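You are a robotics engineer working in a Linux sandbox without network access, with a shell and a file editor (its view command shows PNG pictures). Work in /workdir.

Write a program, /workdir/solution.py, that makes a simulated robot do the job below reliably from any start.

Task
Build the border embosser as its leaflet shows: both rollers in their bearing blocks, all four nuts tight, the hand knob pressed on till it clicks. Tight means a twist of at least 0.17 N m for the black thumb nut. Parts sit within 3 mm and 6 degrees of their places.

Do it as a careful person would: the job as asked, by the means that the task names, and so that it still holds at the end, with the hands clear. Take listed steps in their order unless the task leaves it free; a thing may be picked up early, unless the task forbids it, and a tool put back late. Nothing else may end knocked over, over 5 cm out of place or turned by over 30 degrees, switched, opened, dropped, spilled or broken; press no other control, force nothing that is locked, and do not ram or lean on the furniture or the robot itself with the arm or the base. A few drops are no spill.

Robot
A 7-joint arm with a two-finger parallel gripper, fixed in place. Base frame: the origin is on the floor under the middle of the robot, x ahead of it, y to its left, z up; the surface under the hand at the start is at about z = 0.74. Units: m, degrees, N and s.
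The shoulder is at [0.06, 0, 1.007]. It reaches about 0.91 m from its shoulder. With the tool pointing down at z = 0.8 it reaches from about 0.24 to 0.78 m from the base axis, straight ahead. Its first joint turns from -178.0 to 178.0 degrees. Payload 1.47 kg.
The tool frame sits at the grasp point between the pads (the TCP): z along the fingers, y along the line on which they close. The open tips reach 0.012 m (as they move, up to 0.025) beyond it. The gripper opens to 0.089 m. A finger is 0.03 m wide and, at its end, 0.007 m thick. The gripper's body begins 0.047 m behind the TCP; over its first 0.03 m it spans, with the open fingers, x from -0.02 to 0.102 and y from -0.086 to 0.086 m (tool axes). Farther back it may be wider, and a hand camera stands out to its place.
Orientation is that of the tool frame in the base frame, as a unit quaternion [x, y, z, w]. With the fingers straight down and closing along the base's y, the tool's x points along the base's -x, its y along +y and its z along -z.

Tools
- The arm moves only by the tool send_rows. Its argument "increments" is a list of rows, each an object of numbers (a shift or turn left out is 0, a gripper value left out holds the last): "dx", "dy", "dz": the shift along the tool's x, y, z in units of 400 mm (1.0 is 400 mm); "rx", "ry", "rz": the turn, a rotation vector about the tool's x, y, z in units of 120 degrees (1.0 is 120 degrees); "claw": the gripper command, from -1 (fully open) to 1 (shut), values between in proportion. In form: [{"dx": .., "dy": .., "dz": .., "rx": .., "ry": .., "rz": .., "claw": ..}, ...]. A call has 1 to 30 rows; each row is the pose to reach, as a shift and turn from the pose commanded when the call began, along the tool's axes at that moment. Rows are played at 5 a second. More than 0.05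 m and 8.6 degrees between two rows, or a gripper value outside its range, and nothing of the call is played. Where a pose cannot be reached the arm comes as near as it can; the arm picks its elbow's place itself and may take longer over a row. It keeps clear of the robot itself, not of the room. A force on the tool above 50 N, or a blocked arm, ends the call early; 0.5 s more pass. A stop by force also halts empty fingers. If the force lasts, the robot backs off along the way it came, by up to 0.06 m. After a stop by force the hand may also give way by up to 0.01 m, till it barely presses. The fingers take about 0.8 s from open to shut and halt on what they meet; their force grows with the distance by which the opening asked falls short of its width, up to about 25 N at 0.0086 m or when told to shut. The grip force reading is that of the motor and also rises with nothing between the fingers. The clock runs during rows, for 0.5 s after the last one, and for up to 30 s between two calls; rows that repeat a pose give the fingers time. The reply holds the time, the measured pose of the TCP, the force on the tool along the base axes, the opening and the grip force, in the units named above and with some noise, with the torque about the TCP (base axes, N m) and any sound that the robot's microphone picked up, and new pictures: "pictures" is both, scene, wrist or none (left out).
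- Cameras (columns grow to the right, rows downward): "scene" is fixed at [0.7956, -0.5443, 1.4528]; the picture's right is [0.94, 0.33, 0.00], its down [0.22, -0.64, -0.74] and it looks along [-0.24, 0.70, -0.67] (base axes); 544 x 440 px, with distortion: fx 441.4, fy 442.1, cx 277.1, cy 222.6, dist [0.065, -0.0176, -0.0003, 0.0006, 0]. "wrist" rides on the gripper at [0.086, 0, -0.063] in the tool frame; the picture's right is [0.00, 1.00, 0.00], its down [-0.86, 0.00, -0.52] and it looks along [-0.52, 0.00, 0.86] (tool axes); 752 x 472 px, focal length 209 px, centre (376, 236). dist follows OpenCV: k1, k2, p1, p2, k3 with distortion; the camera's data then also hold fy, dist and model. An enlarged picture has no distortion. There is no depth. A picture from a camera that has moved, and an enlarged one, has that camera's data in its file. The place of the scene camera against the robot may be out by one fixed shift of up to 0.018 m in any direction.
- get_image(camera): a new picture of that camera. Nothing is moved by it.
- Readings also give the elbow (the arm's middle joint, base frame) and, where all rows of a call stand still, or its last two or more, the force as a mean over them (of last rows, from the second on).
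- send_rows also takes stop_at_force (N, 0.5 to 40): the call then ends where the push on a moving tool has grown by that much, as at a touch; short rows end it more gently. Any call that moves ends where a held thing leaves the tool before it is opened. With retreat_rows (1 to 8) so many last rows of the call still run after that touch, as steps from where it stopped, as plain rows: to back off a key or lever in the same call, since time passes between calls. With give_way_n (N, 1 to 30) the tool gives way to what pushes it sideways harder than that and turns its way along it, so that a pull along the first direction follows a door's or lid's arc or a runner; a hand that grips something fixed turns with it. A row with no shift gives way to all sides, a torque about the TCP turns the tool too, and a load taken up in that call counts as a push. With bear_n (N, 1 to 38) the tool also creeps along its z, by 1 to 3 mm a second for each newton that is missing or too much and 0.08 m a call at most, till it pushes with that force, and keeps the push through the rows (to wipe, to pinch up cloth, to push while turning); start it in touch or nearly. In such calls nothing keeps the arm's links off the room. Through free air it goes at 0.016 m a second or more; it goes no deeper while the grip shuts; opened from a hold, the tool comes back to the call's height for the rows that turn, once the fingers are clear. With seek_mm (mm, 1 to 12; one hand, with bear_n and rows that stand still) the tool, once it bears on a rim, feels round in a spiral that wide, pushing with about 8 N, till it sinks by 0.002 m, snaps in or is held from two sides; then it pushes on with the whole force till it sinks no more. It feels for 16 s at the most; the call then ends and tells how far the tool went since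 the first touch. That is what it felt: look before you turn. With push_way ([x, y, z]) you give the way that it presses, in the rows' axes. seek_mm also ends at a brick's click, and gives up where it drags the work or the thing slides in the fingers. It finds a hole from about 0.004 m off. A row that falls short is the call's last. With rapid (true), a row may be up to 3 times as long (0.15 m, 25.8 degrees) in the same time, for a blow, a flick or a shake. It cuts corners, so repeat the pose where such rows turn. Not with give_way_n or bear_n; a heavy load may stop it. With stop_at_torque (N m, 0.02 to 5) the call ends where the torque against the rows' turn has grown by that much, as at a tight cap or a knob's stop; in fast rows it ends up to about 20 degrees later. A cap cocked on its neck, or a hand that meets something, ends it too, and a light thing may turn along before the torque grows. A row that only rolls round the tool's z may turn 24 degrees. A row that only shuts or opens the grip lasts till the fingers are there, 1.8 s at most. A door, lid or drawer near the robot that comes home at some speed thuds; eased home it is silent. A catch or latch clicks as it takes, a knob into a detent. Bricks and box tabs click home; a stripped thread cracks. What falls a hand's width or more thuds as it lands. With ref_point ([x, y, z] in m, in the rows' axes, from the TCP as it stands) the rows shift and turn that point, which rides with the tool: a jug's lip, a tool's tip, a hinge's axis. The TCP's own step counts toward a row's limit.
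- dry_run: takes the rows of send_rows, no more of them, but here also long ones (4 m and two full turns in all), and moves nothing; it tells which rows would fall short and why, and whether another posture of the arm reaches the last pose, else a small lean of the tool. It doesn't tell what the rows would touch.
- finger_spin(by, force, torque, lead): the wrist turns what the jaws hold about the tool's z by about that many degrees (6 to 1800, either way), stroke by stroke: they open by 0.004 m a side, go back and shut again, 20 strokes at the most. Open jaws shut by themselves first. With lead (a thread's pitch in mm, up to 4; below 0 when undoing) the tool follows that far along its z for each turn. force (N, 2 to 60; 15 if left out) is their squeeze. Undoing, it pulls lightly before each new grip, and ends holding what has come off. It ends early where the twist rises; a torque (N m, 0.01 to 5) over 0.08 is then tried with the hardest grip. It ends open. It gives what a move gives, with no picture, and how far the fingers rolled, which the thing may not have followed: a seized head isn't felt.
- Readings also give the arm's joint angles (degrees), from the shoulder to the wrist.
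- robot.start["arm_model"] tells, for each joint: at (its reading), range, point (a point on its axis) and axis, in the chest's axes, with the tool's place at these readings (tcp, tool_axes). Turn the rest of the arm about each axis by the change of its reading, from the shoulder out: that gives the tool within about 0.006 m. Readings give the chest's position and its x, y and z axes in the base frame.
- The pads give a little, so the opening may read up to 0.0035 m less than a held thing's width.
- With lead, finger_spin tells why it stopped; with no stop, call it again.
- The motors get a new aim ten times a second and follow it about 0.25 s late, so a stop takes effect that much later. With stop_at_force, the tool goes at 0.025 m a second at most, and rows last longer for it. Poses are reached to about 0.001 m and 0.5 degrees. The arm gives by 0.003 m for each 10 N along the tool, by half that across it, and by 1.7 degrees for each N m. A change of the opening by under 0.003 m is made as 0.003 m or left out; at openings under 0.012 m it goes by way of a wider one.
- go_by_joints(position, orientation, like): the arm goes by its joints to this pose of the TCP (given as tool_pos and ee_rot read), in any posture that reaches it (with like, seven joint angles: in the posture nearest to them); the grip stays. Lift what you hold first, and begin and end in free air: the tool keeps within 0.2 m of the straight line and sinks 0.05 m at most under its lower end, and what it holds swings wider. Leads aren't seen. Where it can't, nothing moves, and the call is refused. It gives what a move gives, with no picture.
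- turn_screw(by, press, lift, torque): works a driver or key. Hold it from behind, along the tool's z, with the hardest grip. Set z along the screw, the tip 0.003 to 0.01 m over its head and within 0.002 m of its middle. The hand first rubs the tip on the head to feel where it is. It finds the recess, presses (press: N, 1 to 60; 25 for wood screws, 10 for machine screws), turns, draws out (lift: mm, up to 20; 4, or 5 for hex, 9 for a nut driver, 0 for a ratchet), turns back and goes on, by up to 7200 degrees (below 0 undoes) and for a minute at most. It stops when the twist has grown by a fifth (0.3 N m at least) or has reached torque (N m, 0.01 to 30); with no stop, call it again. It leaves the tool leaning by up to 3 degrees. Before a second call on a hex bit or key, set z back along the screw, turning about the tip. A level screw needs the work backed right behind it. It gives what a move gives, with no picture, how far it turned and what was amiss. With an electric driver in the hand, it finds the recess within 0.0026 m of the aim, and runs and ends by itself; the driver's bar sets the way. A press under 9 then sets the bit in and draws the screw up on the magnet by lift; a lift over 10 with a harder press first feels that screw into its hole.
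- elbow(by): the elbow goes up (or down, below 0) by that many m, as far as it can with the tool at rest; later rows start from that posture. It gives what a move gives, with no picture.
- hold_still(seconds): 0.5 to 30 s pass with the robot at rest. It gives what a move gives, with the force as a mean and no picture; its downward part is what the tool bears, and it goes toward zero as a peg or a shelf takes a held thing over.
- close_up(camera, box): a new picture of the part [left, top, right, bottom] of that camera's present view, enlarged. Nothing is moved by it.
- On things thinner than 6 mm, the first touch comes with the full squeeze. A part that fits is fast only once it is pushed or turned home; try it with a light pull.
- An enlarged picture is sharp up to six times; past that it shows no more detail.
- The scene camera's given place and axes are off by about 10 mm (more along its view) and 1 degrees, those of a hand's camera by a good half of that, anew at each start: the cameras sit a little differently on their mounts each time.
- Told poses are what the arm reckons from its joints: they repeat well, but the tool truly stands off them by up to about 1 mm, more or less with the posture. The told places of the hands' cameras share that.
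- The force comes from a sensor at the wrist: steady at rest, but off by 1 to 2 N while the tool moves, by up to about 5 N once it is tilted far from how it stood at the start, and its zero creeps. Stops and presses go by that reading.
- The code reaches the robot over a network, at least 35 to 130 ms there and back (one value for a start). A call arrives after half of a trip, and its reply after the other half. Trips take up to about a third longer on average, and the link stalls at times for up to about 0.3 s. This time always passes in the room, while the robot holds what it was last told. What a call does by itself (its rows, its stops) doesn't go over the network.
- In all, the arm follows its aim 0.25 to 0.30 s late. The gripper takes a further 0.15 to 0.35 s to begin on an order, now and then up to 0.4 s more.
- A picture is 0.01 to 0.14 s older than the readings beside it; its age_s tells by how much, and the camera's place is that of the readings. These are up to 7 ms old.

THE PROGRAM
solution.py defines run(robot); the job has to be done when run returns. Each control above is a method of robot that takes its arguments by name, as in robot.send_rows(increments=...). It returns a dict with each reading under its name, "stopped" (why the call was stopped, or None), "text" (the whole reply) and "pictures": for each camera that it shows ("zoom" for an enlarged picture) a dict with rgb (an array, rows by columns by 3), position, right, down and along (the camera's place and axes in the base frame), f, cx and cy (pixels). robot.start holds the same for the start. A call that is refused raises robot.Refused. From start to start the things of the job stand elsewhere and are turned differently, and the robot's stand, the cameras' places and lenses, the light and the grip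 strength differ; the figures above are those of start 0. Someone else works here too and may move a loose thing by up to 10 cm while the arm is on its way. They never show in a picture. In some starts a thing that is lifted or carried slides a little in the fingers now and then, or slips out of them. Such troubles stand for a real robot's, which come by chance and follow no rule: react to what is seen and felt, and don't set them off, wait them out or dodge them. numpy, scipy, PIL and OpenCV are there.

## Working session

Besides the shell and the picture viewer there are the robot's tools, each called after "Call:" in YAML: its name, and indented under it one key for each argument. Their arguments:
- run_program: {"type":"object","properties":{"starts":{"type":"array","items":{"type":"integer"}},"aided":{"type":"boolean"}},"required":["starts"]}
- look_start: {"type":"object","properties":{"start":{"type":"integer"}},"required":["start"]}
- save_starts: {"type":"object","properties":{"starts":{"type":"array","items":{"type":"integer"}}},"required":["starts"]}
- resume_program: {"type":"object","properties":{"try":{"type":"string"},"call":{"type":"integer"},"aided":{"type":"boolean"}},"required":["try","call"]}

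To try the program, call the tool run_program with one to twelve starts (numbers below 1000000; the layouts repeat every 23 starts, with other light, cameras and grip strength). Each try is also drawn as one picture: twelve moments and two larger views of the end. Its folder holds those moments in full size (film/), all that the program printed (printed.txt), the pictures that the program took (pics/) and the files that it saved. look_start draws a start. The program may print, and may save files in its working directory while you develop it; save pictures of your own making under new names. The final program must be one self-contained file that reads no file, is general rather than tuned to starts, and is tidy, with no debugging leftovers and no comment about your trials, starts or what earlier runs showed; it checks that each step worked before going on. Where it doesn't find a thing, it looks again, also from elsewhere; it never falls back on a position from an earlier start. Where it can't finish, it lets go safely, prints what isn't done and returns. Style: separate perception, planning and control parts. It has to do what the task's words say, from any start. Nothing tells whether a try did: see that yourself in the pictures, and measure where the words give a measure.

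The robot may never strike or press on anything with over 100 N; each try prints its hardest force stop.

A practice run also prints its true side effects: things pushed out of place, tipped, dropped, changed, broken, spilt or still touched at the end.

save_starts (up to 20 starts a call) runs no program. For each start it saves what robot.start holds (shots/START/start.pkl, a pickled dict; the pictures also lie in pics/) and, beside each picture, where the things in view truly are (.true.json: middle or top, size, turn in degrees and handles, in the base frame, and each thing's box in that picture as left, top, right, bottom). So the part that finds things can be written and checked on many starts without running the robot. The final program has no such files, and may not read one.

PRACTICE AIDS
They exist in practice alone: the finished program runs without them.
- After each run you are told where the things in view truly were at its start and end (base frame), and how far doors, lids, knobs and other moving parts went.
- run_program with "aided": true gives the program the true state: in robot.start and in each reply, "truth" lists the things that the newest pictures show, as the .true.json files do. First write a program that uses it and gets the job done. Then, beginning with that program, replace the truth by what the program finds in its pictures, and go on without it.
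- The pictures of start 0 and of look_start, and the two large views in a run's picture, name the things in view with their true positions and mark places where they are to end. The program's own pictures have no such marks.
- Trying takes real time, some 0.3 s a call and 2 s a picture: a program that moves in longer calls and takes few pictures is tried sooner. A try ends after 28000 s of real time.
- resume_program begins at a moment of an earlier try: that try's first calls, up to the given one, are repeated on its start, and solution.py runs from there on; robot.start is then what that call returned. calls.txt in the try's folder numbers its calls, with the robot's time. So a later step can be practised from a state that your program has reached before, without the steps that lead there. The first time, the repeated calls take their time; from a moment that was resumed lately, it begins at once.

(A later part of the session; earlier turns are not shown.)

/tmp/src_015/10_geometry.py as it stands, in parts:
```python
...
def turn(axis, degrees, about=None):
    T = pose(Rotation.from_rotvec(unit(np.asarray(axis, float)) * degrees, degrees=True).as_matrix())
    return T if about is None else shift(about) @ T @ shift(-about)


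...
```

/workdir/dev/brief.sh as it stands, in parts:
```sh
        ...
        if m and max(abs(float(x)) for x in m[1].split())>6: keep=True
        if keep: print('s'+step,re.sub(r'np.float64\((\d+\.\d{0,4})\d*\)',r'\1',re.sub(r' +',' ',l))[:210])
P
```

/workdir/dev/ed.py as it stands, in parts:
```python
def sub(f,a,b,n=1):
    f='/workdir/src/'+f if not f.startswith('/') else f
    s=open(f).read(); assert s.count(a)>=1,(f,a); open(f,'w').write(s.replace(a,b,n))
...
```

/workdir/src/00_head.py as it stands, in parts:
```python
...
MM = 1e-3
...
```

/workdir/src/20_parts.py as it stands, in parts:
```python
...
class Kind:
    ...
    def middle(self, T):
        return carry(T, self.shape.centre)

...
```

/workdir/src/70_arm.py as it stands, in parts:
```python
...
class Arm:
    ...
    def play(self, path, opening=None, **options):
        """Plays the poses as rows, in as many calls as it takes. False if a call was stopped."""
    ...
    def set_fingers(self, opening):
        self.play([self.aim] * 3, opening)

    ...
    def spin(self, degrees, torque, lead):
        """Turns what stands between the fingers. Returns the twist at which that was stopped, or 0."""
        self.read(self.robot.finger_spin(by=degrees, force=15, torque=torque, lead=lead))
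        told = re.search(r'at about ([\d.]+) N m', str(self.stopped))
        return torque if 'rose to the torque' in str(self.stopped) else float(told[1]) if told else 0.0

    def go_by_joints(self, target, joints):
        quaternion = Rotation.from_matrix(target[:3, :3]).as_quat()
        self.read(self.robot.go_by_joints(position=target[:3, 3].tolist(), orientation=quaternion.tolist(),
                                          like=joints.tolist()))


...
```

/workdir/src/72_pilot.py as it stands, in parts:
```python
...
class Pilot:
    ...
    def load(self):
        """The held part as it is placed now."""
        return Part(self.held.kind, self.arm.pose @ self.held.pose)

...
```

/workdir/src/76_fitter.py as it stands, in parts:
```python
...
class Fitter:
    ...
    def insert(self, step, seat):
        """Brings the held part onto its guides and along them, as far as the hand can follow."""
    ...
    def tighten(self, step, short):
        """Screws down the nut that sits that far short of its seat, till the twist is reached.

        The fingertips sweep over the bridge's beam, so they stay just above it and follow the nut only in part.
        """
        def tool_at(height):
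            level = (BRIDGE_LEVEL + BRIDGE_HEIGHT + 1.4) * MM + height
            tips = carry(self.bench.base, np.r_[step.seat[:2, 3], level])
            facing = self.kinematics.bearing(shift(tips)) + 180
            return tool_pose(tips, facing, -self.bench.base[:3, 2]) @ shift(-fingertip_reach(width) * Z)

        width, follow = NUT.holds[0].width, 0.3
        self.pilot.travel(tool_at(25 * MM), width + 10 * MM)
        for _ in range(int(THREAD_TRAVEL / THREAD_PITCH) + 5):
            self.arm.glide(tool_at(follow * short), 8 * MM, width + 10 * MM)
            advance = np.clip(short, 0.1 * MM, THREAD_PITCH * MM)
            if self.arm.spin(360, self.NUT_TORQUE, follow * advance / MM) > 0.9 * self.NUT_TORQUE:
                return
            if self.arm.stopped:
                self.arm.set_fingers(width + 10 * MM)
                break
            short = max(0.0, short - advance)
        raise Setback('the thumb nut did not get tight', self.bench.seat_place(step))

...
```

```bash
cd /workdir; python3 - <<'P'
import pickle
L=pickle.load(open('runs/030_start35/log.pkl','rb'))
for i in (458,460,462,473,475,477,479):
    e=L[i]; print(i,e[0],len(e[1].get('increments',[])),e[1].get('increments',[{}])[-1]); print('   ',e[2]['text'].replace('\n',' | ')[:700])
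P
cat src/50_kinematics.py; grep -n "def straight" -A14 src/10_geometry.py; cat src/55_planning.py
```

```text
458 send_rows 4 {'dx': -8.234960686720472e-05, 'dy': -3.0333886393537138e-05, 'dz': 0.05796144344212967, 'rx': 0.0006747550852089191, 'ry': -0.00036632517176956106, 'rz': -0.0001716316811851789, 'claw': 0.21259842519685035}
    time_s: 1273.4 | tool_pos: [0.6083, 0.2118, 0.8894] | ee_rot: [0.983, 0.183, 0.003, 0.0] | ft_force: [0.1, 0.2, 0.1] | moment: [-0.02, 0.01, 0.03] | grip_width: 0.0357 | grip_force: 0.0 | joint angles: [28.1, 26.5, -8.3, 94.8, 4.2, 58.7, -2.6] | elbow: [0.2199, 0.0772, 1.2459] | joints allow a turn about the tool's z of: [200.0, -200.0] | chest position: [0.0, -0.0001, 1.0069] | chest axes: [[1.0, 0.0, 0.0], [0.0, 1.0, 0.0], [0.0, 0.0, 1.0]]
460 send_rows 24 {'dx': 0.0014416721529381116, 'dy': 0.0002383724332404545, 'dz': -0.0015696393175795853, 'rx': 0.003429959284116551, 'ry': 0.0005194199322448181, 'rz': -1.4995644470779932, 'claw': 0.21259842519685035}
    time_s: 1298.2 | tool_pos: [0.6079, 0.2122, 0.8896] | ee_rot: [0.983, 0.183, 0.002, 0.0] | ft_force: [-0.2, 0.7, 0.0] | moment: [-0.09, -0.04, 0.02] | grip_width: 0.0365 | grip_force: 0.0 | joint angles: [20.5, 26.4, 0.8, 94.7, -0.5, 58.8, 0.4] | elbow: [0.2258, 0.0631, 1.2461] | joints allow a turn about the tool's z of: [200.0, -200.0] | chest position: [0.0, -0.0001, 1.0069] | chest axes: [[1.0, 0.0, 0.0], [0.0, 1.0, 0.0], [0.0, 0.0, 1.0]]
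462 send_rows 24 {'dx': 0.0005050506319256853, 'dy': -0.00013033164024396464, 'dz': -0.001822059569332457, 'rx': -0.002505118008845097, 'ry': 0.0027060908417540545, 'rz': 1.4994914115854912, 'claw': 0.21259842519685035}
    time_s: 1320.0 | tool_pos: [0.6077, 0.2131, 0.8894] | ee_rot: [0.111, 0.994, 0.002, 0.0] | ft_force: [-0.4, 0.1, -0.2] | moment: [-0.01, -0.06, 0.03] | grip_width: 0.0357 | grip_force: 0.1 | joint angles: [73.1, 81.7, -101.1, 88.9, 82.0, 101.1, 175.4] | elbow: [0.1931, 0.2611, 1.059] | out of reach, approached as far as the arm can: row 5 (row 5: joint 7 at its end (1 is at the shoulder); short by 0.0 m and 5.0 degrees) | joints allow a turn about the tool's z of: [0.0, -360.0] | chest position: [0.0, -0.0001, 1.0069] | chest axes: [[1.0, 0.0003, 0.0], [-0.0003, 1.0, 0.0], [0.0, 0.0, 1.0]]
473 send_rows 5 {'dx': -0.00024684821977177807, 'dy': 0.0004867280362983936, 'dz': 0.06010810082486412, 'rx': -0.0005701650527107097, 'ry': -2.5128836278104597e-05, 'rz': 8.182078732122328e-05, 'claw': 0.21259842519685035}
    time_s: 1374.3 | tool_pos: [0.6079, 0.2111, 0.8889] | ee_rot: [0.983, 0.183, 0.001, -0.002] | ft_force: [0.1, 0.5, 0.3] | moment: [-0.06, 0.0, 0.02] | grip_width: 0.0353 | grip_force: 0.0 | joint angles: [28.3, 26.6, -8.7, 94.9, 4.8, 58.7, -3.1] | elbow: [0.22, 0.0771, 1.2459] | joints allow a turn about the tool's z of: [200.0, -200.0] | chest position: [0.0, -0.0001, 1.0069] | chest axes: [[1.0, 0.0, 0.0], [0.0, 1.0, 0.0], [0.0, 0.0, 1.0]]
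475 send_rows 24 {'dx': 0.0006610251121058619, 'dy': -0.0014107877202327798, 'dz': -0.0009430818658659468, 'rx': 0.0009641770349620102, 'ry': -0.0029094360549470275, 'rz': -1.498799241054741, 'claw': 0.21259842519685035}
    time_s: 1399.3 | tool_pos: [0.6079, 0.2113, 0.8887] | ee_rot: [0.983, 0.184, 0.003, -0.001] | ft_force: [-0.4, 0.3, 0.5] | moment: [-0.02, -0.08, 0.02] | grip_width: 0.0346 | grip_force: 0.2 | joint angles: [20.6, 26.3, 0.6, 95.0, -0.3, 58.4, 0.1] | elbow: [0.2249, 0.0629, 1.2471] | joints allow a turn about the tool's z of: [200.0, -200.0] | chest position: [0.0, -0.0001, 1.0069] | chest axes: [[1.0, 0.0, 0.0], [0.0, 1.0, 0.0], [0.0, 0.0, 1.0]]
477 send_rows 24 {'dx': 0.0009252488205954701, 'dy': -0.002108416257617608, 'dz': 0.000554058290251902, 'rx': 0.0007838071753599301, 'ry': 0.0017149282668756202, 'rz': 1.4993175451670602, 'claw': 0.21259842519685035}
    time_s: 1422.0 | tool_pos: [0.6075, 0.2108, 0.8875] | ee_rot: [0.111, 0.994, 0.003, 0.001] | ft_force: [-0.4, 0.2, 0.1] | moment: [-0.01, -0.08, 0.02] | grip_width: 0.0346 | grip_force: 0.1 | joint angles: [73.3, 81.2, -100.3, 89.4, 81.4, 100.3, 175.1] | elbow: [0.1918, 0.261, 1.0608] | out of reach, approached as far as the arm can: row 5 (row 5: joint 7 at its end (1 is at the shoulder); short by 0.0 m and 5.0 degrees) | joints allow a turn about the tool's z of: [0.0, -360.0] | chest position: [0.0, -0.0001, 1.0069] | chest axes: [[1.0, 0.0, 0.0], [0.0, 1.0, 0.0], [0.0, 0.0, 1.0]]
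479 send_rows 23 {'dx': 0.00033259119133571824, 'dy': -0.0035885805543427185, 'dz': -0.003929215276411713, 'rx': 0.0054387380870103185, 'ry': -0.00333077392775622, 'rz': -1.442941261488952, 'claw': 0.21259842519685035}
    time_s: 1466.0 | tool_pos: [0.6081, 0.2106, 0.8878] | ee_rot: [0.983, 0.184, 0.002, 0.001] | ft_force: [-0.6, 0.7, 0.0] | moment: [-0.08, -0.11, 0.02] | grip_width: 0.0357 | grip_force: 0.1 | joint angles: [45.2, 29.6, -29.5, 94.4, 16.1, 60.1, -10.3] | elbow: [0.2081, 0.1131, 1.2388] | joints allow a turn about the tool's z of: [210.0, -180.0] | chest position: [0.0, -0.0001, 1.0069] | chest axes: [[1.0, 0.0, 0.0], [0.0, 1.0, 0.0], [0.0, 0.0, 1.0]]
# ======================================================================================
# Planning, part 1: what the arm can reach
# ======================================================================================
TOOL_DOWN = pose(np.diag([-1.0, 1.0, -1.0]))


def within_reach(places):
    """Which places on the table are not plainly too far off."""
    return np.hypot(*places[:, :2].T) < 1.0


def tool_pose(position, facing, approach=-Z):
    """The tool pointing along approach, with its camera looking towards the heading facing."""
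    return shift(position) @ swing(-Z, approach) @ turn(Z, facing) @ TOOL_DOWN


def facing_of(T):
    """The heading that tool_pose takes for this pose (or for each of a stack of poses)."""
    x, z = T[..., :3, 0], T[..., :3, 2]
    return heading(-x - z * x[..., 2:] / (1.000001 - z[..., 2:]))


def straight(start, end, most_shift, most_turn):
    """Evenly spaced poses after start, up to end."""
    distance, angle = gap(start, end)
    count = int(max(1, np.ceil(distance / most_shift), np.ceil(angle / most_turn)))
    return [start @ twist(untwist(inv(start) @ end) * k / count) for k in range(1, count + 1)]


def viewpoint(mount, eye, facing, lean):
    """The tool pose that has the camera at eye. lean tips the fingers towards the camera's side."""
    T = turn(Z, facing) @ turn(Y, lean) @ TOOL_DOWN
    return shift(eye - (T @ mount)[:3, 3]) @ T


class Kinematics:
    ROLL_LIMIT, LEAN_LIMIT = 140.0, 72.0

    def __init__(self, start):
        model, chest = start['arm_model'], np.array(start['chest position'])
        self.home, self.limits = np.array(model['at']), np.array(model['range'])
        self.points, self.axes = np.array(model['point']) + chest, unit(np.array(model['axis']))
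        self.tool = pose(Rotation.from_matrix(np.array(model['tool_axes']).T).as_matrix(), model['tcp'] + chest)
        self.shoulder, elbow, wrist = self.points[[1, 3, 5]]
        self.span = np.linalg.norm(elbow - self.shoulder) + np.linalg.norm(wrist - elbow)
        in_tool = carry(inv(self.tool), wrist)
        self.wrist_back, self.wrist_aside = -in_tool[2], np.hypot(*in_tool[:2])

    def bearing(self, T):
        return heading(T[..., :3, 3] - self.shoulder)

    def roll(self, T):
        """About the angle of the last joint for this pose, with the elbow up."""
        return wrap(self.bearing(T) - facing_of(T) - 180)

    def spare_reach(self, T):
        """How much farther the arm could stretch at this pose."""
        x, y, z = np.einsum('...ji,...j->i...', T[..., :3, :3], self.shoulder - T[..., :3, 3])
        return self.span - np.hypot(np.hypot(x, y) - self.wrist_aside, z + self.wrist_back)

    def strain(self, T):
        """How awkward the pose (or each of a stack of poses) is for the arm; inf where it is out of reach."""
        lean = np.degrees(np.arccos(np.clip(-T[..., 2, 2], -1, 1)))
        roll, spare = np.abs(self.roll(T)), self.spare_reach(T)
        strain = 0.5 * lean + 0.04 * roll + 0.3 * np.maximum(roll - 105, 0) + 0.4 * np.maximum(45 - spare / MM, 0)
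        return np.where((lean < self.LEAN_LIMIT) & (roll < self.ROLL_LIMIT) & (spare > 8 * MM), strain, np.inf)

    def forward(self, joints):
        """The tool's pose, and the Jacobian of its shift and turn in the base frame."""
        turns = Rotation.from_rotvec(self.axes * (joints - self.home)[:, None], degrees=True).as_matrix()
        T, points, axes = np.eye(4), [], []
        for R, point, axis in zip(turns, self.points, self.axes):
            points.append(carry(T, point))
            axes.append(T[:3, :3] @ axis)
            T = T @ pose(R, point - R @ point)
        T = T @ self.tool
        return T, np.c_[np.cross(axes, T[:3, 3] - np.array(points)), axes].T

    def solve(self, T):
        """Joint angles for the pose with the elbow up, or None."""
        joints = np.array([self.bearing(T), 20, 0, 100, 0, 70, self.roll(T)])
        ease = np.array([1, 1, 0.3, 1, 1, 1, 1])
        for _ in range(40):
            now, jacobian = self.forward(joints)
            miss = np.r_[T[:3, 3] - now[:3, 3], Rotation.from_matrix(T[:3, :3] @ now[:3, :3].T).as_rotvec()]
            if np.abs(miss).max() < 2e-4:
                return joints
            damped = (jacobian * ease) @ jacobian.T + 1e-5 * np.eye(6)
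            step = np.degrees(ease * (jacobian.T @ np.linalg.solve(damped, miss)))
            joints = joints + step * min(1, 20 / np.abs(step).max())
        return None

    def reaches(self, T):
        joints = self.solve(T) if np.isfinite(self.strain(T)) else None
        return (joints is not None and (joints > self.limits[:, 0] + 10).all()
                and (joints < self.limits[:, 1] - 10).all() and joints[5] > 8)

    def crossing(self, start, end, most_shift, most_turn):
        """Poses from start to end, eased at both, that roll the wrist through its middle and not past its stops."""
        def between(k):
            position = start[:3, 3] * (1 - k) + end[:3, 3] * k
            roll = self.roll(start) * (1 - k) + self.roll(end) * k
            approach = start[:3, 2] * (1 - k) + end[:3, 2] * k
            return tool_pose(position, self.bearing(shift(position)) - roll - 180, approach)

        for count in itertools.count(1):
            k = np.arange(count + 1) / count
            path = [between(s) for s in 0.5 * k + 0.5 * k * k * (3 - 2 * k)]
            steps = np.array([gap(a, b) for a, b in zip(path, path[1:])])
            if steps[:, 0].max() < most_shift and steps[:, 1].max() < most_turn:
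                return path[1:]
# ======================================================================================
# Planning, part 2: keeping clear
# ======================================================================================
TALLEST_PART = 55 * MM  # a loose part may have been moved, so longer ways pass above any of them


@functools.lru_cache(maxsize=256)
def hand_body(opening, shut=None):
    """The hand as boxes (n x 2 x 3) in the tool frame; with shut, all that it sweeps on closing that far."""
    wide, narrow = (np.array([(s.low, s.high) for s in finger_solids(width) + PALM_SOLIDS + CAMERA_SOLIDS])
                    for width in (opening, opening if shut is None else shut))
    return np.stack([np.minimum(wide, narrow)[:, 0], np.maximum(wide, narrow)[:, 1]], axis=1)


@functools.lru_cache(maxsize=256)
def hand_balls(opening):
    """Middles and radii of balls that lie within the hand and nearly fill it."""
    balls = [(middle, radius) for low, high in hand_body(opening) for radius in [min(high - low) / 2]
             for middle in lattice(low + radius, high - 0.999 * radius, 2.2 * radius)]
    return tuple(map(np.array, zip(*balls)))


def extents(body, direction):
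    """How far the boxes reach against and along a direction."""
    ends = body * direction
    return ends.min(1).sum(1).min(), ends.max(1).sum(1).max()


@dataclass
class Obstacles:
    """Points on all that the hand has to miss, over a level floor."""
    points: np.ndarray
    floor: float = -np.inf

    def tree(self):
        return KDTree(self.points)

    def plainly_hit(self, opening, tools):
        """A quick test for a stack of tool poses: at which of them the hand is sure to be in something."""
        middles, radii = hand_balls(opening)
        middles = middles @ tools[:, :3, :3].swapaxes(1, 2) + tools[:, None, :3, 3]
        return (self.tree.query(middles, distance_upper_bound=radii.max())[0] < radii).any(1)

    def shortfall(self, body, T, margin, way=-Z):
        """How far before T the body, coming along way, would get within margin of something (0 or less: it doesn't)."""
        lowest = T[2, 3] + extents(body, T[2, :3])[0]
        under_floor = self.floor + max(min(margin, MM), margin - 2 * MM) - lowest
        points, ray = carry(inv(T), self.points[self.points[:, 2] > lowest - 0.03 - margin]), T[:3, :3].T @ way
        for across in swing(Z, ray)[:3, :2].T:
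            low, high = extents(body, across)
            points = points[np.abs(points @ across - (low + high) / 2) < (high - low) / 2 + 2 * margin]
        ray = np.where(np.abs(ray) < 1e-9, 1e-9, ray)
        a, b = (body[:, 0] - margin - points[:, None]) / ray, (body[:, 1] + margin - points[:, None]) / ray
        first, last = np.maximum(a, b).min(2), np.minimum(a, b).max(2)
        return max(first[first > last].max(initial=-0.03), under_floor / max(-way[2], 0.01))


def plan_route(kinematics, obstacles, body, start, end):
    """Poses from start to end, a row apart: up, over all that is in the way, and down."""
    across = [start] + kinematics.crossing(start, end, 0.04, 7.5)
    heights = np.array([T[2, 3] + obstacles.shortfall(body, T, 0.018) for T in across])
    if np.linalg.norm((end - start)[:2, 3]) > 0.04:
        heights = np.maximum(heights, [obstacles.floor + TALLEST_PART - extents(body, T[2, :3])[0] for T in across])
    heights[[0, -1]] = np.maximum(heights[[0, -1]], [start[2, 3], end[2, 3]])
    heights = np.maximum(heights, np.maximum(np.r_[heights[1:], 0], np.r_[0, heights[:-1]]))
    heights = np.maximum(heights, min(start[2, 3], end[2, 3]))
    rows_apart = np.abs(np.subtract.outer(*[np.arange(len(across))] * 2))
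    heights = (heights - 0.022 * rows_apart).max(1)
    across = [shift(0, 0, height - T[2, 3]) @ T for height, T in zip(heights, across)]
    rise = straight(start, across[0], 0.025, 7.5) if across[0][2, 3] > start[2, 3] + MM else []
    return rise + across[1:] + straight(across[-1], end, 0.025, 7.5) + [end]


def plan_vantage(kinematics, obstacles, mount, eye, facing, lean):
    """A free pose in reach that has the camera looking down from as near to eye as can be, or None."""
    outward = carry(turn(Z, kinematics.bearing(shift(eye))), X)
    facings = [heading(-outward)] if facing is None else [facing, heading(-outward)]
    for pull, rise, facing in sorted(itertools.product(np.arange(-0.12, 0.31, 0.03), (0, 0.05, 0.1), facings),
                                     key=lambda option: abs(option[0]) + 1.5 * option[1]):
        T = viewpoint(mount, eye - pull * outward + rise * Z, facing, lean)
        if kinematics.reaches(T) and obstacles.shortfall(hand_body(FULL_OPENING), T, 0.025) <= 0:
            return T
    return None
```

```bash
cd /workdir; grep -h " spin " runs/030_start*/trace.txt | awk '{print}' | sed 's/np.float64//' | cut -c1-140 | awk '{ $1=$1; print }' | sort -k8 | head -300 | awk 'BEGIN{n=0}{n++}END{print n}'; for r in 20 31 32 33 34 36 37; do echo == $r; grep -E " spin |STEP 1[4-8]" runs/030_start$r/trace.txt | sed 's/np.float64//' | tr -s ' ' | cut -c1-120 | head -24; done 2>/dev/null | head -120
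```

```text
256
== 20
 365 569 STEP 14 thumb nut rss 266
 373 584 STEP 14 thumb nut rss 266
 411 671 spin (360, 0.24, (0.3)) 360.0 3 [ 48.5 30.3 -18.6 90.6 10.7 61.1 173.3] [-0.09, 0.04, 0.01]
 413 696 spin (360, 0.24, (0.3)) 360.0 3 [ 48.2 30.2 -18. 90.6 9.8 61. 173.9] [-0.17, 0.02, 0.01]
 415 730 spin (360, 0.24, (0.3)) 360.0 4 [23.9 29.3 12.2 91.2 -7.4 60.1 5.2] [-0.08, 0.1, 0.01]
 417 759 spin (360, 0.24, (0.3)) 360.0 4 [23.8 29.5 12.5 91. -7.6 60.1 4.8] [-0.14, 0.09, 0.01]
 419 788 spin (360, 0.24, (0.3)) 360.0 4 [23.9 29.6 12.5 90.9 -8. 60.4 5.2] [-0.13, 0.04, 0.02]
 421 818 spin (360, 0.24, (0.3)) 360.0 4 [23.8 29.5 12.5 91.2 -7.9 60. 5.5] [-0.14, 0.08, 0.01]
 423 831 spin (360, 0.24, (0.14500775311669672)) 11.0 2 [27.6 29.3 7.6 90.7 -4.3 60.8 33.7] [-0.18, 0.07, 0.03]
 426 832 STEP 15 thumb nut rss 590
 450 891 spin (360, 0.24, (0.3)) 360.0 4 [20.6 49.7 7.4 57. -5.5 73.1 2.6] [-0.22, 0.06, 0.01]
 452 920 spin (360, 0.24, (0.3)) 360.0 4 [20.6 50.2 7.6 56.1 -5.6 73.7 2.5] [-0.26, 0.15, 0.02]
 454 950 spin (360, 0.24, (0.3)) 360.0 4 [20.8 49.8 7.4 56.9 -6.1 73.1 2.5] [-0.17, 0.13, 0.02]
 456 979 spin (360, 0.24, (0.3)) 360.0 4 [20.9 51.3 7.3 54.2 -5.6 75.3 2.7] [-0.23, 0.12, 0.02]
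 458 1009 spin (360, 0.24, (0.3)) 360.0 4 [20.8 49.9 7.3 56.6 -5.6 73.3 2.8] [-0.18, 0.1, 0.01]
 460 1045 spin (360, 0.24, (0.1519587986235498)) 360.0 5 [20.7 50.4 7.5 56. -5.7 74. 2.1] [-0.21, 0.11, 0.02]
 462 1058 spin (360, 0.24, (0.03)) 11.0 2 [22.8 50.2 3.7 55.8 -3. 73.9 22.6] [-0.21, 0.13, 0.02]
 465 1059 STEP 16 thumb nut rss 590
 489 1118 spin (360, 0.24, (0.3)) 360.0 4 [27.5 41.1 10.9 72.1 -8.1 67.2 4.9] [-0.19, 0.11, 0.02]
 491 1148 spin (360, 0.24, (0.3)) 360.0 4 [27.6 41.6 11. 71. -8.3 68.3 4.5] [-0.24, 0.14, 0.01]
 493 1178 spin (360, 0.24, (0.3)) 360.0 4 [27. 41.4 11.4 71.9 -7.8 67.5 4. ] [-0.18, 0.14, 0.01]
 495 1207 spin (360, 0.24, (0.3)) 360.0 4 [27.3 41.5 11.2 71.6 -8.3 67.7 4.2] [-0.21, 0.15, 0.03]
 497 1237 spin (360, 0.24, (0.3)) 360.0 4 [27.4 41.2 11. 72.1 -8.3 67.1 4.8] [-0.26, 0.22, 0.02]
 499 1266 spin (360, 0.24, (0.3)) 360.0 4 [27.7 41.9 11. 70.7 -8.5 68.5 4.6] [-0.19, 0.23, 0.02]
== 31
 332 576 STEP 14 thumb nut rss 266
 357 641 spin (360, 0.24, (0.3)) 360.0 4 [ 37.5 38. 15.1 77.6 -10.9 65.7 6.1] [-0.11, -0.05, 0.01]
 359 671 spin (360, 0.24, (0.3)) 360.0 4 [ 37.5 39. 15.3 76.2 -10.8 66.9 6.4] [-0.17, -0.04, 0.0]
 361 702 spin (360, 0.24, (0.3)) 360.0 4 [ 37.3 38.3 15.4 77.3 -11.1 66. 6.2] [-0.19, -0.04, 0.0]
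 363 732 spin (360, 0.24, (0.3)) 360.0 4 [ 37.4 38.4 15.4 77.1 -11. 66.1 6.6] [-0.16, -0.09, 0.01]
 365 763 spin (360, 0.24, (0.3)) 360.0 4 [ 37.1 38.3 15.6 77.4 -11. 65.7 6.4] [-0.12, 0.0, 0.0]
 367 794 spin (360, 0.24, (0.3)) 360.0 4 [ 37.3 38.8 15.5 76.6 -11.1 66.6 6.2] [-0.07, -0.07, 0.0]
 369 812 spin (360, 0.24, (0.2809284942036556)) 43.0 2 [ 36.4 38.8 16.8 76.8 -11.8 66.5 -1.2] [-0.1, -0.1, 0.01]
 372 813 STEP 15 thumb nut rss 266
 396 877 spin (360, 0.24, (0.3)) 360.0 4 [33.4 54.6 9.7 48.5 -8.1 76.7 3. ] [-0.05, -0.08, 0.01]
 398 907 spin (360, 0.24, (0.3)) 360.0 4 [34. 55.7 8.9 46.5 -7.8 78.3 3.4] [-0.11, -0.07, 0.01]
 400 936 spin (360, 0.24, (0.3)) 360.0 4 [34.5 56.1 8.4 45.6 -7.8 78.7 2.7] [-0.04, -0.07, 0.01]
 402 966 spin (360, 0.24, (0.3)) 360.0 4 [33.8 55.4 8.8 47.1 -7. 77.7 2.9] [-0.02, -0.04, 0.01]
 404 996 spin (360, 0.24, (0.3)) 360.0 4 [34.2 55.4 8.5 47.2 -7.5 77.6 2.9] [-0.01, -0.06, 0.01]
 406 1027 spin (360, 0.24, (0.26443872903061233)) 360.0 4 [34.3 55.6 8.4 46.5 -7.6 77.9 2.9] [-0.04, -0.04, 0.01]
 408 1041 spin (360, 0.24, (0.03)) 10.0 2 [35.7 55.5 4.7 46.7 -3.9 77.8 26.6] [-0.04, 0.0, 0.01]
 411 1042 STEP 16 thumb nut rss 266
 433 1103 spin (360, 0.24, (0.3)) 360.0 4 [ 42.3 53.9 11.7 50.1 -10.1 76.8 4. ] [-0.01, -0.03, 0.02]
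 435 1134 spin (360, 0.24, (0.3)) 360.0 4 [42.6 53.6 11.2 50.5 -9.8 76.4 3.9] [-0.04, -0.05, 0.01]
 437 1166 spin (360, 0.24, (0.3)) 360.0 4 [42.7 54.2 11. 49.5 -9.6 77.1 3.7] [-0.06, -0.02, 0.01]
 439 1197 spin (360, 0.24, (0.3)) 360.0 4 [42.7 52.8 10.8 52. -9.6 75.4 4.3] [-0.01, -0.05, 0.02]
 441 1227 spin (360, 0.24, (0.3)) 360.0 4 [42.4 53.4 11. 51.1 -9.2 75.9 3.9] [0.01, 0.0, 0.02]
 443 1258 spin (360, 0.24, (0.3)) 360.0 4 [42.9 54. 10.8 49.8 -9.6 77. 3.6] [-0.01, -0.05, 0.01]
 445 1274 spin (360, 0.24, (0.19114839034419118)) 30.0 2 [45.8 53.7 3.8 49.8 -2.8 76.7 47.3] [-0.07, 0.04, 0.02]
== 32
 384 659 STEP 14 thumb nut rss 537
 407 718 spin (360, 0.24, (0.3)) 360.0 4 [25.7 28.3 15.7 93.1 -8.8 59.9 5.8] [0.02, -0.05, -0.02]
 409 749 spin (360, 0.24, (0.3)) 360.0 4 [26. 28.3 15.3 92.8 -8.7 60.3 5.7] [-0.01, -0.05, -0.02]
 411 779 spin (360, 0.24, (0.3)) 360.0 4 [26. 28.6 15.2 92.6 -8.4 60.5 5.2] [-0.04, -0.06, -0.03]
 413 810 spin (360, 0.24, (0.3)) 360.0 4 [25.7 28.2 15.3 93.3 -7.9 59.8 4.9] [-0.02, -0.06, -0.03]
 415 840 spin (360, 0.24, (0.3)) 360.0 4 [26.3 28.1 15. 93.3 -8.7 59.7 5.3] [0.01, -0.11, -0.03]
 417 869 spin (360, 0.24, (0.28152199881604073)) 360.0 4 [25.9 28.5 15.2 92.9 -8. 60.1 5. ] [0.07, -0.09, -0.02]
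 419 883 spin (360, 0.24, (0.03)) 21.0 2 [31. 27.6 9. 93.3 -4.7 59.5 40.4] [-0.04, -0.1, -0.01]
 422 884 STEP 15 thumb nut rss 537
 445 944 spin (360, 0.24, (0.3)) 360.0 4 [23.6 45.6 8.9 63.9 -7.1 71. 3.8] [0.01, -0.07, -0.02]
 447 973 spin (360, 0.24, (0.3)) 360.0 4 [23.7 45.4 8.7 64.3 -7.3 70.6 3.9] [-0.01, -0.15, -0.02]
 449 1004 spin (360, 0.24, (0.3)) 360.0 4 [23.9 45.7 8.6 63.9 -7.3 70.9 4. ] [0.06, -0.12, -0.03]
 451 1034 spin (360, 0.24, (0.3)) 360.0 4 [23.6 45.3 8.7 64.7 -7.3 70.1 3.5] [0.02, -0.08, -0.02]
 453 1065 spin (360, 0.24, (0.3)) 360.0 4 [23.9 46. 8.6 63.3 -7.4 71.6 3.5] [-0.02, -0.12, -0.02]
 455 1096 spin (360, 0.24, (0.03)) 360.0 4 [23.5 44.9 8.8 65.5 -7.1 69.6 3.8] [0.04, -0.12, -0.03]
 457 1110 spin (360, 0.24, (0.03)) 2.0 2 [25.3 46. 6. 63. -4.9 71.4 18.4] [-0.04, -0.08, -0.02]
 460 1111 STEP 16 thumb nut rss 537
 482 1169 spin (360, 0.24, (0.3)) 360.0 4 [30.2 39.4 13.2 75.1 -9.8 66.2 5.3] [0.03, -0.12, -0.04]
 484 1200 spin (360, 0.24, (0.3)) 360.0 4 [30.3 39.5 12.9 75.1 -9.4 66.1 5.2] [0.03, -0.1, -0.04]
 486 1230 spin (360, 0.24, (0.3)) 360.0 4 [30.7 40. 12.6 73.9 -9.6 67.4 5.4] [0.01, -0.09, -0.03]
 488 1261 spin (360, 0.24, (0.3)) 360.0 4 [30.5 39.6 12.6 74.9 -9.2 66.3 5.8] [-0.03, -0.06, -0.04]
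 490 1291 spin (360, 0.24, (0.3)) 360.0 4 [30.6 40.3 12.7 73.6 -9.3 67.6 4.9] [0.0, -0.05, -0.03]
 492 1322 spin (360, 0.24, (0.2944134193563984)) 360.0 4 [30.1 39.4 12.8 75.2 -8.7 66. 5.3] [0.06, -0.09, -0.03]
 494 1340 spin (360, 0.24, (0.03)) 55.0 2 [30.9 39.4 11.7 75.2 -8.1 66. 10.2] [0.01, -0.07, -0.02]
== 33
 336 534 STEP 14 thumb nut rss 263
 361 595 spin (360, 0.24, (0.3)) 360.0 4 [ 36.3 9.2 12.9 119.6 -2.3 51.9 1.8] [0.04, -0.04, 0.02]
 363 625 spin (360, 0.24, (0.3)) 360.0 4 [ 31.3 9.4 17.8 119.6 -2.8 51.8 2. ] [0.04, 0.01, 0.01]
 365 654 spin (360, 0.24, (0.3)) 360.0 4 [ 28.8 9.9 20.4 119.3 -3.3 52.1 2.5] [0.04, 0.03, 0.03]
 367 684 spin (360, 0.24, (0.3)) 360.0 4 [ 27.5 9.9 21.9 119.3 -4. 52.2 3.1] [0.02, 0.04, 0.02]
 369 714 spin (360, 0.24, (0.3)) 360.0 4 [ 26.8 9.7 22.8 119.8 -4.5 51.7 3.8] [0.04, 0.0, 0.01]
 371 744 spin (360, 0.24, (0.2622802067309206)) 360.0 4 [ 26.7 9.6 23.2 120. -5.4 51.3 4.4] [0.0, 0.02, 0.02]
 373 758 spin (360, 0.24, (0.03)) 10.0 2 [ 28.1 9.6 21.4 119.9 -4.1 51.5 25.7] [0.01, 0.01, 0.01]
 376 759 STEP 15 thumb nut rss 263
 400 817 spin (360, 0.24, (0.3)) 360.0 4 [ 21.7 20.4 15.7 104.8 -6.1 55.7 4.7] [0.0, 0.03, 0.02]
 402 847 spin (360, 0.24, (0.3)) 360.0 4 [ 22.1 20.5 15.6 104.4 -7.1 56.4 5.3] [-0.03, 0.01, 0.02]
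 404 876 spin (360, 0.24, (0.3)) 360.0 4 [ 21.5 20.6 15.9 104.4 -6.1 56.3 3.9] [0.06, -0.02, 0.02]
 406 906 spin (360, 0.24, (0.3)) 360.0 4 [ 21.6 21. 15.8 103.8 -6. 56.9 4. ] [-0.01, 0.05, 0.01]
 408 935 spin (360, 0.24, (0.3)) 360.0 4 [ 22. 20.7 15.7 104.4 -6.9 56.4 5. ] [-0.01, -0.01, 0.01]
 410 965 spin (360, 0.24, (0.3)) 360.0 4 [ 21.4 20.7 15.9 104.6 -6. 56. 3.8] [-0.01, 0.01, 0.02]
 412 979 spin (360, 0.24, (0.052451917325258175)) 1.0 2 [ 23.7 20.3 13.6 104.8 -5.7 55.6 19.3] [-0.04, 0.04, 0.01]
 415 980 STEP 16 thumb nut rss 263
 440 1042 spin (360, 0.24, (0.3)) 360.0 4 [ 29.2 19.7 21.5 106.3 -9.1 55.5 6.3] [0.01, 0.02, 0.0]
 442 1072 spin (360, 0.24, (0.3)) 360.0 4 [ 29.6 20.4 21.3 105.5 -9.5 56.5 7. ] [-0.03, 0.0, 0.01]
 444 1101 spin (360, 0.24, (0.3)) 360.0 4 [ 29.6 19.7 21.2 106.5 -9.1 55.2 6.7] [0.02, 0.03, 0.0]
 446 1130 spin (360, 0.24, (0.3)) 360.0 4 [ 29.6 19.8 21.2 106.3 -9.1 55.7 6.5] [0.03, 0.04, 0.01]
 448 1159 spin (360, 0.24, (0.3)) 360.0 4 [ 29.7 19.9 21.1 106.4 -9.4 55.4 7. ] [0.05, 0.05, 0.01]
 450 1189 spin (360, 0.24, (0.3)) 360.0 4 [ 29.7 20.3 21.2 105.9 -9.3 56.2 6.9] [0.0, 0.02, 0.01]
 452 1204 spin (360, 0.24, (0.07132561991815434)) 20.0 2 [ 33.3 19.5 16.9 106.2 -7. 55.7 36.5] [0.02, 0.06, 0.0]
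== 34
 351 583 STEP 14 thumb nut rss 570
 374 635 spin (360, 0.24, (0.3)) 360.0 3 [ 62.6 28.3 -17.7 93.5 9.7 60.2 174. ] [0.03, 0.07, 0.01]
 376 676 spin (360, 0.24, (0.3)) 360.0 4 [ 85.8 37.4 -48.6 91.6 29.6 65.7 15.6] [0.02, 0.04, 0.01]
 378 698 spin (360, 0.24, (0.3)) 360.0 3 [ 84.5 35.3 -46.1 93.2 27.8 63.4 162.7] [0.01, 0.09, 0.01]
 380 747 spin (360, 0.24, (0.3)) 360.0 6 [ 84.5 35.8 -46.5 92.8 28.7 64. 19. ] [0.04, 0.05, 0.01]
 382 769 spin (360, 0.24, (0.3)) 360.0 3 [ 83.1 34.3 -44. 93.7 26.4 62.6 163.6] [0.01, 0.05, 0.01]
 384 816 spin (360, 0.24, (0.3)) 360.0 5 [ 88.3 38.5 -52.2 92.6 33.3 65.8 23.8] [0.02, 0.05, 0.0]
 386 830 spin (360, 0.24, (0.2095184457088355)) 1.0 2 [ 84.3 35.2 -45.6 93.2 27. 63.3 -6.8] [-0.05, 0.08, 0.01]
 389 831 STEP 15 thumb nut rss 570
 415 886 spin (360, 0.24, (0.3)) 360.0 3 [ 58.9 44.1 -33.3 72.9 24.1 69.7 167.7] [0.02, 0.05, 0.0]
 417 925 spin (360, 0.24, (0.3)) 360.0 4 [ 59.9 44.9 -35. 72.5 25.4 70.1 12.5] [-0.02, 0.07, -0.01]
 419 946 spin (360, 0.24, (0.3)) 360.0 3 [ 62.3 45.9 -39. 72.8 28.5 70.6 165.7] [0.0, 0.06, 0.0]
 421 987 spin (360, 0.24, (0.3)) 360.0 4 [ 61.6 45.4 -37.5 73.4 27.3 69.6 11.9] [0.0, 0.06, 0.0]
 423 1009 spin (360, 0.24, (0.3)) 360.0 3 [ 62.6 46.6 -40. 72.1 29.3 71.4 165.1] [-0.03, 0.06, 0.0]
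 425 1052 spin (360, 0.24, (0.3)) 360.0 5 [35.8 39.7 1.9 73.8 -0.7 66.5 -0.1] [0.03, 0.09, 0.0]
 427 1066 spin (360, 0.24, (0.05341295904589139)) 1.0 2 [36.6 40. 1. 73.4 -0.7 66.6 4.9] [0.01, 0.1, 0.0]
 430 1067 STEP 16 thumb nut rss 570
 454 1129 spin (360, 0.24, (0.3)) 360.0 4 [40.6 38.7 10.4 75.8 -6.6 66. 3.5] [-0.01, 0.18, 0.0]
 456 1160 spin (360, 0.24, (0.3)) 360.0 4 [38.9 39. 12.8 75.9 -8.3 65.8 4.7] [0.01, 0.13, 0.0]
```

```bash
cd /workdir; python3 - <<'P'
import sys; sys.path.insert(0,'dev')
from ed import *
sub('src/70_arm.py','''    def go_by_joints(self, target, joints):''','''    def unroll(self):
        """Turns the tool about its own axis till the last joint is back at its middle."""
        angles = np.linspace(0, -self.joints[6], int(abs(self.joints[6]) / self.ROW_TURN) + 2)
        self.play([self.aim @ turn(Z, angle) for angle in angles[1:]])

    def go_by_joints(self, target, joints):''')
sub('src/76_fitter.py','''            if self.arm.spin(360, self.NUT_TORQUE, follow * advance / MM) > 0.9 * self.NUT_TORQUE:
                return
            if self.arm.stopped:
                self.arm.set_fingers(width + 10 * MM)
                break
''','''            reached, stopped = self.arm.spin(360, self.NUT_TORQUE, follow * advance / MM), self.arm.stopped
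            self.arm.set_fingers(width + 10 * MM)
            self.arm.unroll()
            if reached > 0.9 * self.NUT_TORQUE:
                return
            if stopped:
                break
''')
P
cat dev/ed.py; grep -n "def tighten" -A28 src/76_fitter.py; cat dev/trace.py | head -80
```

```text
def sub(f,a,b,n=1):
    f='/workdir/src/'+f if not f.startswith('/') else f
    s=open(f).read(); assert s.count(a)>=1,(f,a); open(f,'w').write(s.replace(a,b,n))
def between(f,a,b,new):
    """replace from the start of a up to the start of b (None: end of file)"""
    f='/workdir/src/'+f if not f.startswith('/') else f
    s=open(f).read(); i=s.index(a); j=len(s) if b is None else s.index(b,i+1); open(f,'w').write(s[:i]+new+s[j:])
162:    def tighten(self, step, short):
163-        """Screws down the nut that sits that far short of its seat, till the twist is reached.
164-
165-        The fingertips sweep over the bridge's beam, so they stay just above it and follow the nut only in part.
166-        """
167-        def tool_at(height):
168-            level = (BRIDGE_LEVEL + BRIDGE_HEIGHT + 1.4) * MM + height
169-            tips = carry(self.bench.base, np.r_[step.seat[:2, 3], level])
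170-            facing = self.kinematics.bearing(shift(tips)) + 180
171-            return tool_pose(tips, facing, -self.bench.base[:3, 2]) @ shift(-fingertip_reach(width) * Z)
172-
173-        width, follow = NUT.holds[0].width, 0.3
174-        self.pilot.travel(tool_at(25 * MM), width + 10 * MM)
175-        for _ in range(int(THREAD_TRAVEL / THREAD_PITCH) + 5):
176-            self.arm.glide(tool_at(follow * short), 8 * MM, width + 10 * MM)
177-            advance = np.clip(short, 0.1 * MM, THREAD_PITCH * MM)
178-            if self.arm.spin(360, self.NUT_TORQUE, follow * advance / MM) > 0.9 * self.NUT_TORQUE:
179-                return
180-            if self.arm.stopped:
181-                self.arm.set_fingers(width + 10 * MM)
182-                break
183-            short = max(0.0, short - advance)
184-        raise Setback('the thumb nut did not get tight', self.bench.seat_place(step))
185-
186-    def lay_down(self, end):
187-        """Sets the held part down at that pose, or as near as the hand gets. Returns it as a loose part."""
188-        tool = end @ inv(self.pilot.held.pose)
189-        fall = Goal([], -Z, 0.1).fall_from(self.bench.obstacles(), self.pilot.held.grasp, tool)[0]
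190-        self.pilot.travel(shift(0, 0, min(fall, 0.1) + 12 * MM) @ tool)
import traceback as _tb, os as _os
_real_run=run
def _show(T): e=untwist(T); return '%s %s'%((e[:3]*1000).round(1),np.degrees(e[3:]).round(1))
def _install(r,out):
    def say(*a): out('%4d %6.0f'%(r.n,next(e[2]['time_s'] for e in r.log[::-1] if 'time_s' in e[2])),*a)
    def wrap_(cls,name,before=None,after=None):
        f=getattr(cls,name)
        def g(self,*a,**k):
            c=before(self,*a,**k) if before else None
            try: o=f(self,*a,**k)
            except Exception as e:
                if not getattr(e,'_said',0): say('!!',name,type(e).__name__,e); e._said=1
                raise
            if after: after(self,o,c,*a,**k)
            return o
        setattr(cls,name,g)
    def rd(s,o,c,reply,aim=None):
        if s.stopped or reply.get('heard'): say('      stop:',str(s.stopped)[:110],'| heard',reply.get('heard'),'F',s.force,'w',s.opening)
    wrap_(Arm,'read',after=rd)
    wrap_(Arm,'spin',after=lambda s,o,c,*a:say('   spin',a,s.reply.get('fingers rolled'),s.reply.get('strokes'),s.joints,s.reply['moment']))
    wrap_(Pilot,'unwind',lambda s:say('   go_round (unwind)',s.arm.joints))
    wrap_(Pilot,'travel',lambda s,*a:r.n,lambda s,o,c,t,*a:sum(e[0]=='send_rows' for e in r.log[c+1:])>2 and say('   go_round: long travel',r.n-c,s.arm.joints))
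    wrap_(Scout,'feel_post',after=lambda s,o,c:say('post top',o,s.arm.force,'mount',_show(s.eyes.mounting.error)))
    wrap_(Scout,'survey',after=lambda s,o,c:say('survey',_show(s.eyes.mounting.error),s.bench.base[:3,3],[(p.kind.name[:5],round(float(p.belief),2)) for p in s.bench.loose[-3:]],len(s.bench.loose)))
    wrap_(Bench,'take_stock',after=lambda s,o,c,f:len(f)<15 and say('   stock',[(p.kind.name[:5],round(float(p.belief),2),(carry(inv(s.base),p.middle)*1000).round().tolist(),round(angle_between(p.pose[:3,2],Z))) for p in f[:5]]))
    wrap_(Scout,'look_again',after=lambda s,o,c,p:say('   look_again',o and ('%.2f'%o.belief,_show(inv(p.pose)@o.pose))))
    wrap_(Scout,'look_at_base',lambda s,*a:s.bench.base,lambda s,o,c,*a:say('      base',_show(inv(c)@s.bench.base),'%.2f'%_last['fit'].support,'z %.1f'%(s.bench.base[2,3]*1000)))
    wrap_(Scout,'look_into_hand',lambda s:s.pilot.held.pose,lambda s,o,c:say('   in hand',_show(s.pilot.held.pose@shift(s.pilot.held.kind.shape.centre)@inv(c@shift(s.pilot.held.kind.shape.centre))),((s.pilot.held.kind.middle(s.pilot.held.pose)-s.pilot.held.kind.middle(c))*1000).round(1),'%.2f'%_last['part'].belief))
    wrap_(Scout,'look_at_seat',after=lambda s,o,c,st:say('   seat',o and ('%.2f'%o.belief,_show(inv(s.bench.base@st.seat)@o.pose))))
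    def tk(s,part,goal,t):
        a,b=t.start@t.grasp.tool,t.end@t.grasp.tool
        say('   take',(carry(inv(s.bench.base),part.middle)*1000).round(),'cost %.0f lean %.0f/%.0f roll %.0f/%.0f'%(t.cost,angle_between(a[:3,2],-Z),angle_between(b[:3,2],-Z),s.kinematics.roll(a),s.kinematics.roll(b)),(t.grasp.tool[:3,3]*1000).round())
    wrap_(Fitter,'take',tk,lambda s,o,c,*a:say('   held w %.1f'%(s.arm.opening*1000),s.arm.force))
    wrap_(Fitter,'insert',after=lambda s,o,c,st,seat:say('   inserted',_show(inv(s.bench.base@seat)@s.pilot.load.pose),s.arm.force,s.arm.joints))
    wrap_(Fitter,'feel_for_hole',lambda s,w:say('   SEEK from',(carry(inv(s.bench.base),s.pilot.load.pose[:3,3])*1000).round(1)),lambda s,o,c,w:say('   SEEK to',(carry(inv(s.bench.base),s.pilot.load.pose[:3,3])*1000).round(1),s.arm.reply['text'][-260:].replace('\n',' ')))
    wrap_(Fitter,'nudge',lambda s,p:say('   !! nudge',p.kind.name))
    global plan_nudge
    def pn(k,o,p,a,f=plan_nudge):
        n=f(k,o,p,a); say('   !! nudge plan',n and (n.drags,(n.offset*1000).round(),round(angle_between(n.start[:3,2],-Z)))); return n
    plan_nudge=pn
    wrap_(Scout,'search_assembly',after=lambda s,o,c,k:say('   !! strays',[(round(float(p.belief),2),(carry(inv(s.bench.base),p.middle)*1000).round().tolist(),round(angle_between(p.pose[:3,2],Z))) for p in o]))
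    wrap_(Fitter,'press_till_click',lambda s,st:say('   knob before',(carry(inv(s.bench.base),s.pilot.load.pose[:3,3])*1000).round(1),s.clicked),lambda s,o,c,st:say('   knob after',(carry(inv(s.bench.base),s.pilot.load.pose[:3,3])*1000).round(1),s.arm.force))
    wrap_(Fitter,'lay_down',lambda s,e:say('   lay_down',(carry(inv(s.bench.base),e[:3,3])*1000).round()))
    def step(s,st):
        import resource; say('STEP',STEPS.index(st),st.kind.name,'rss %d'%(resource.getrusage(0).ru_maxrss//1024))
        b=s.bench; m=s.pilot.eyes.mounting
        if not s.pilot.held: _states[r.n]=dict(base=b.base,mat=b.mat,fixed=b.fixed,leaflet=b.leaflet,loose=[(p.kind.name,p.pose,p.belief,p.way_out) for p in b.loose],done=[STEPS.index(d) for d in b.done],mount=(m.told,m.error,m.offset),white=s.pilot.eyes.white,astray=s.astray,offered=s.offered and STEPS.index(s.offered),start=r.log[0][2] if not _states else None,pose=s.pilot.arm.pose)
    wrap_(Job,'carry_out',step)
    global fit_shape,best_fit,likeliest_turn
    def lt(v,p,o,f=likeliest_turn):
        q=f(v,p,o)
        if q is not p and p.belief>.5: say('   stock: turned',p.kind.name,'%.2f -> %.2f'%(p.belief,q.belief),len(v))
        return q
    likeliest_turn=lt
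    def rem(f,key):
        def g(*a,**k): _last[key]=o=f(*a,**k); return o
        return g
    fit_shape,best_fit=rem(fit_shape,'fit'),rem(best_fit,'part')
_last={}; _states={}
def run(robot):
    r=Recorder(robot); f=open('trace.txt','w')
    _install(r,lambda *a:print(*a,file=f,flush=True))
    try: _real_run(r)
    except Exception: _tb.print_exc(file=f); print(_tb.format_exc()[-600:])
    finally: r.save(); _pk.dump(_states,open('states.pkl','wb')); f.close()Traceback (most recent call last):
  File "<stdin>", line 3, in <module>
  File "/workdir/dev/ed.py", line 3, in sub
    s=open(f).read(); assert s.count(a)>=1,(f,a); open(f,'w').write(s.replace(a,b,n))
      ~~~~^^^
FileNotFoundError: [Errno 2] No such file or directory: '/workdir/src/src/70_arm.py'
```

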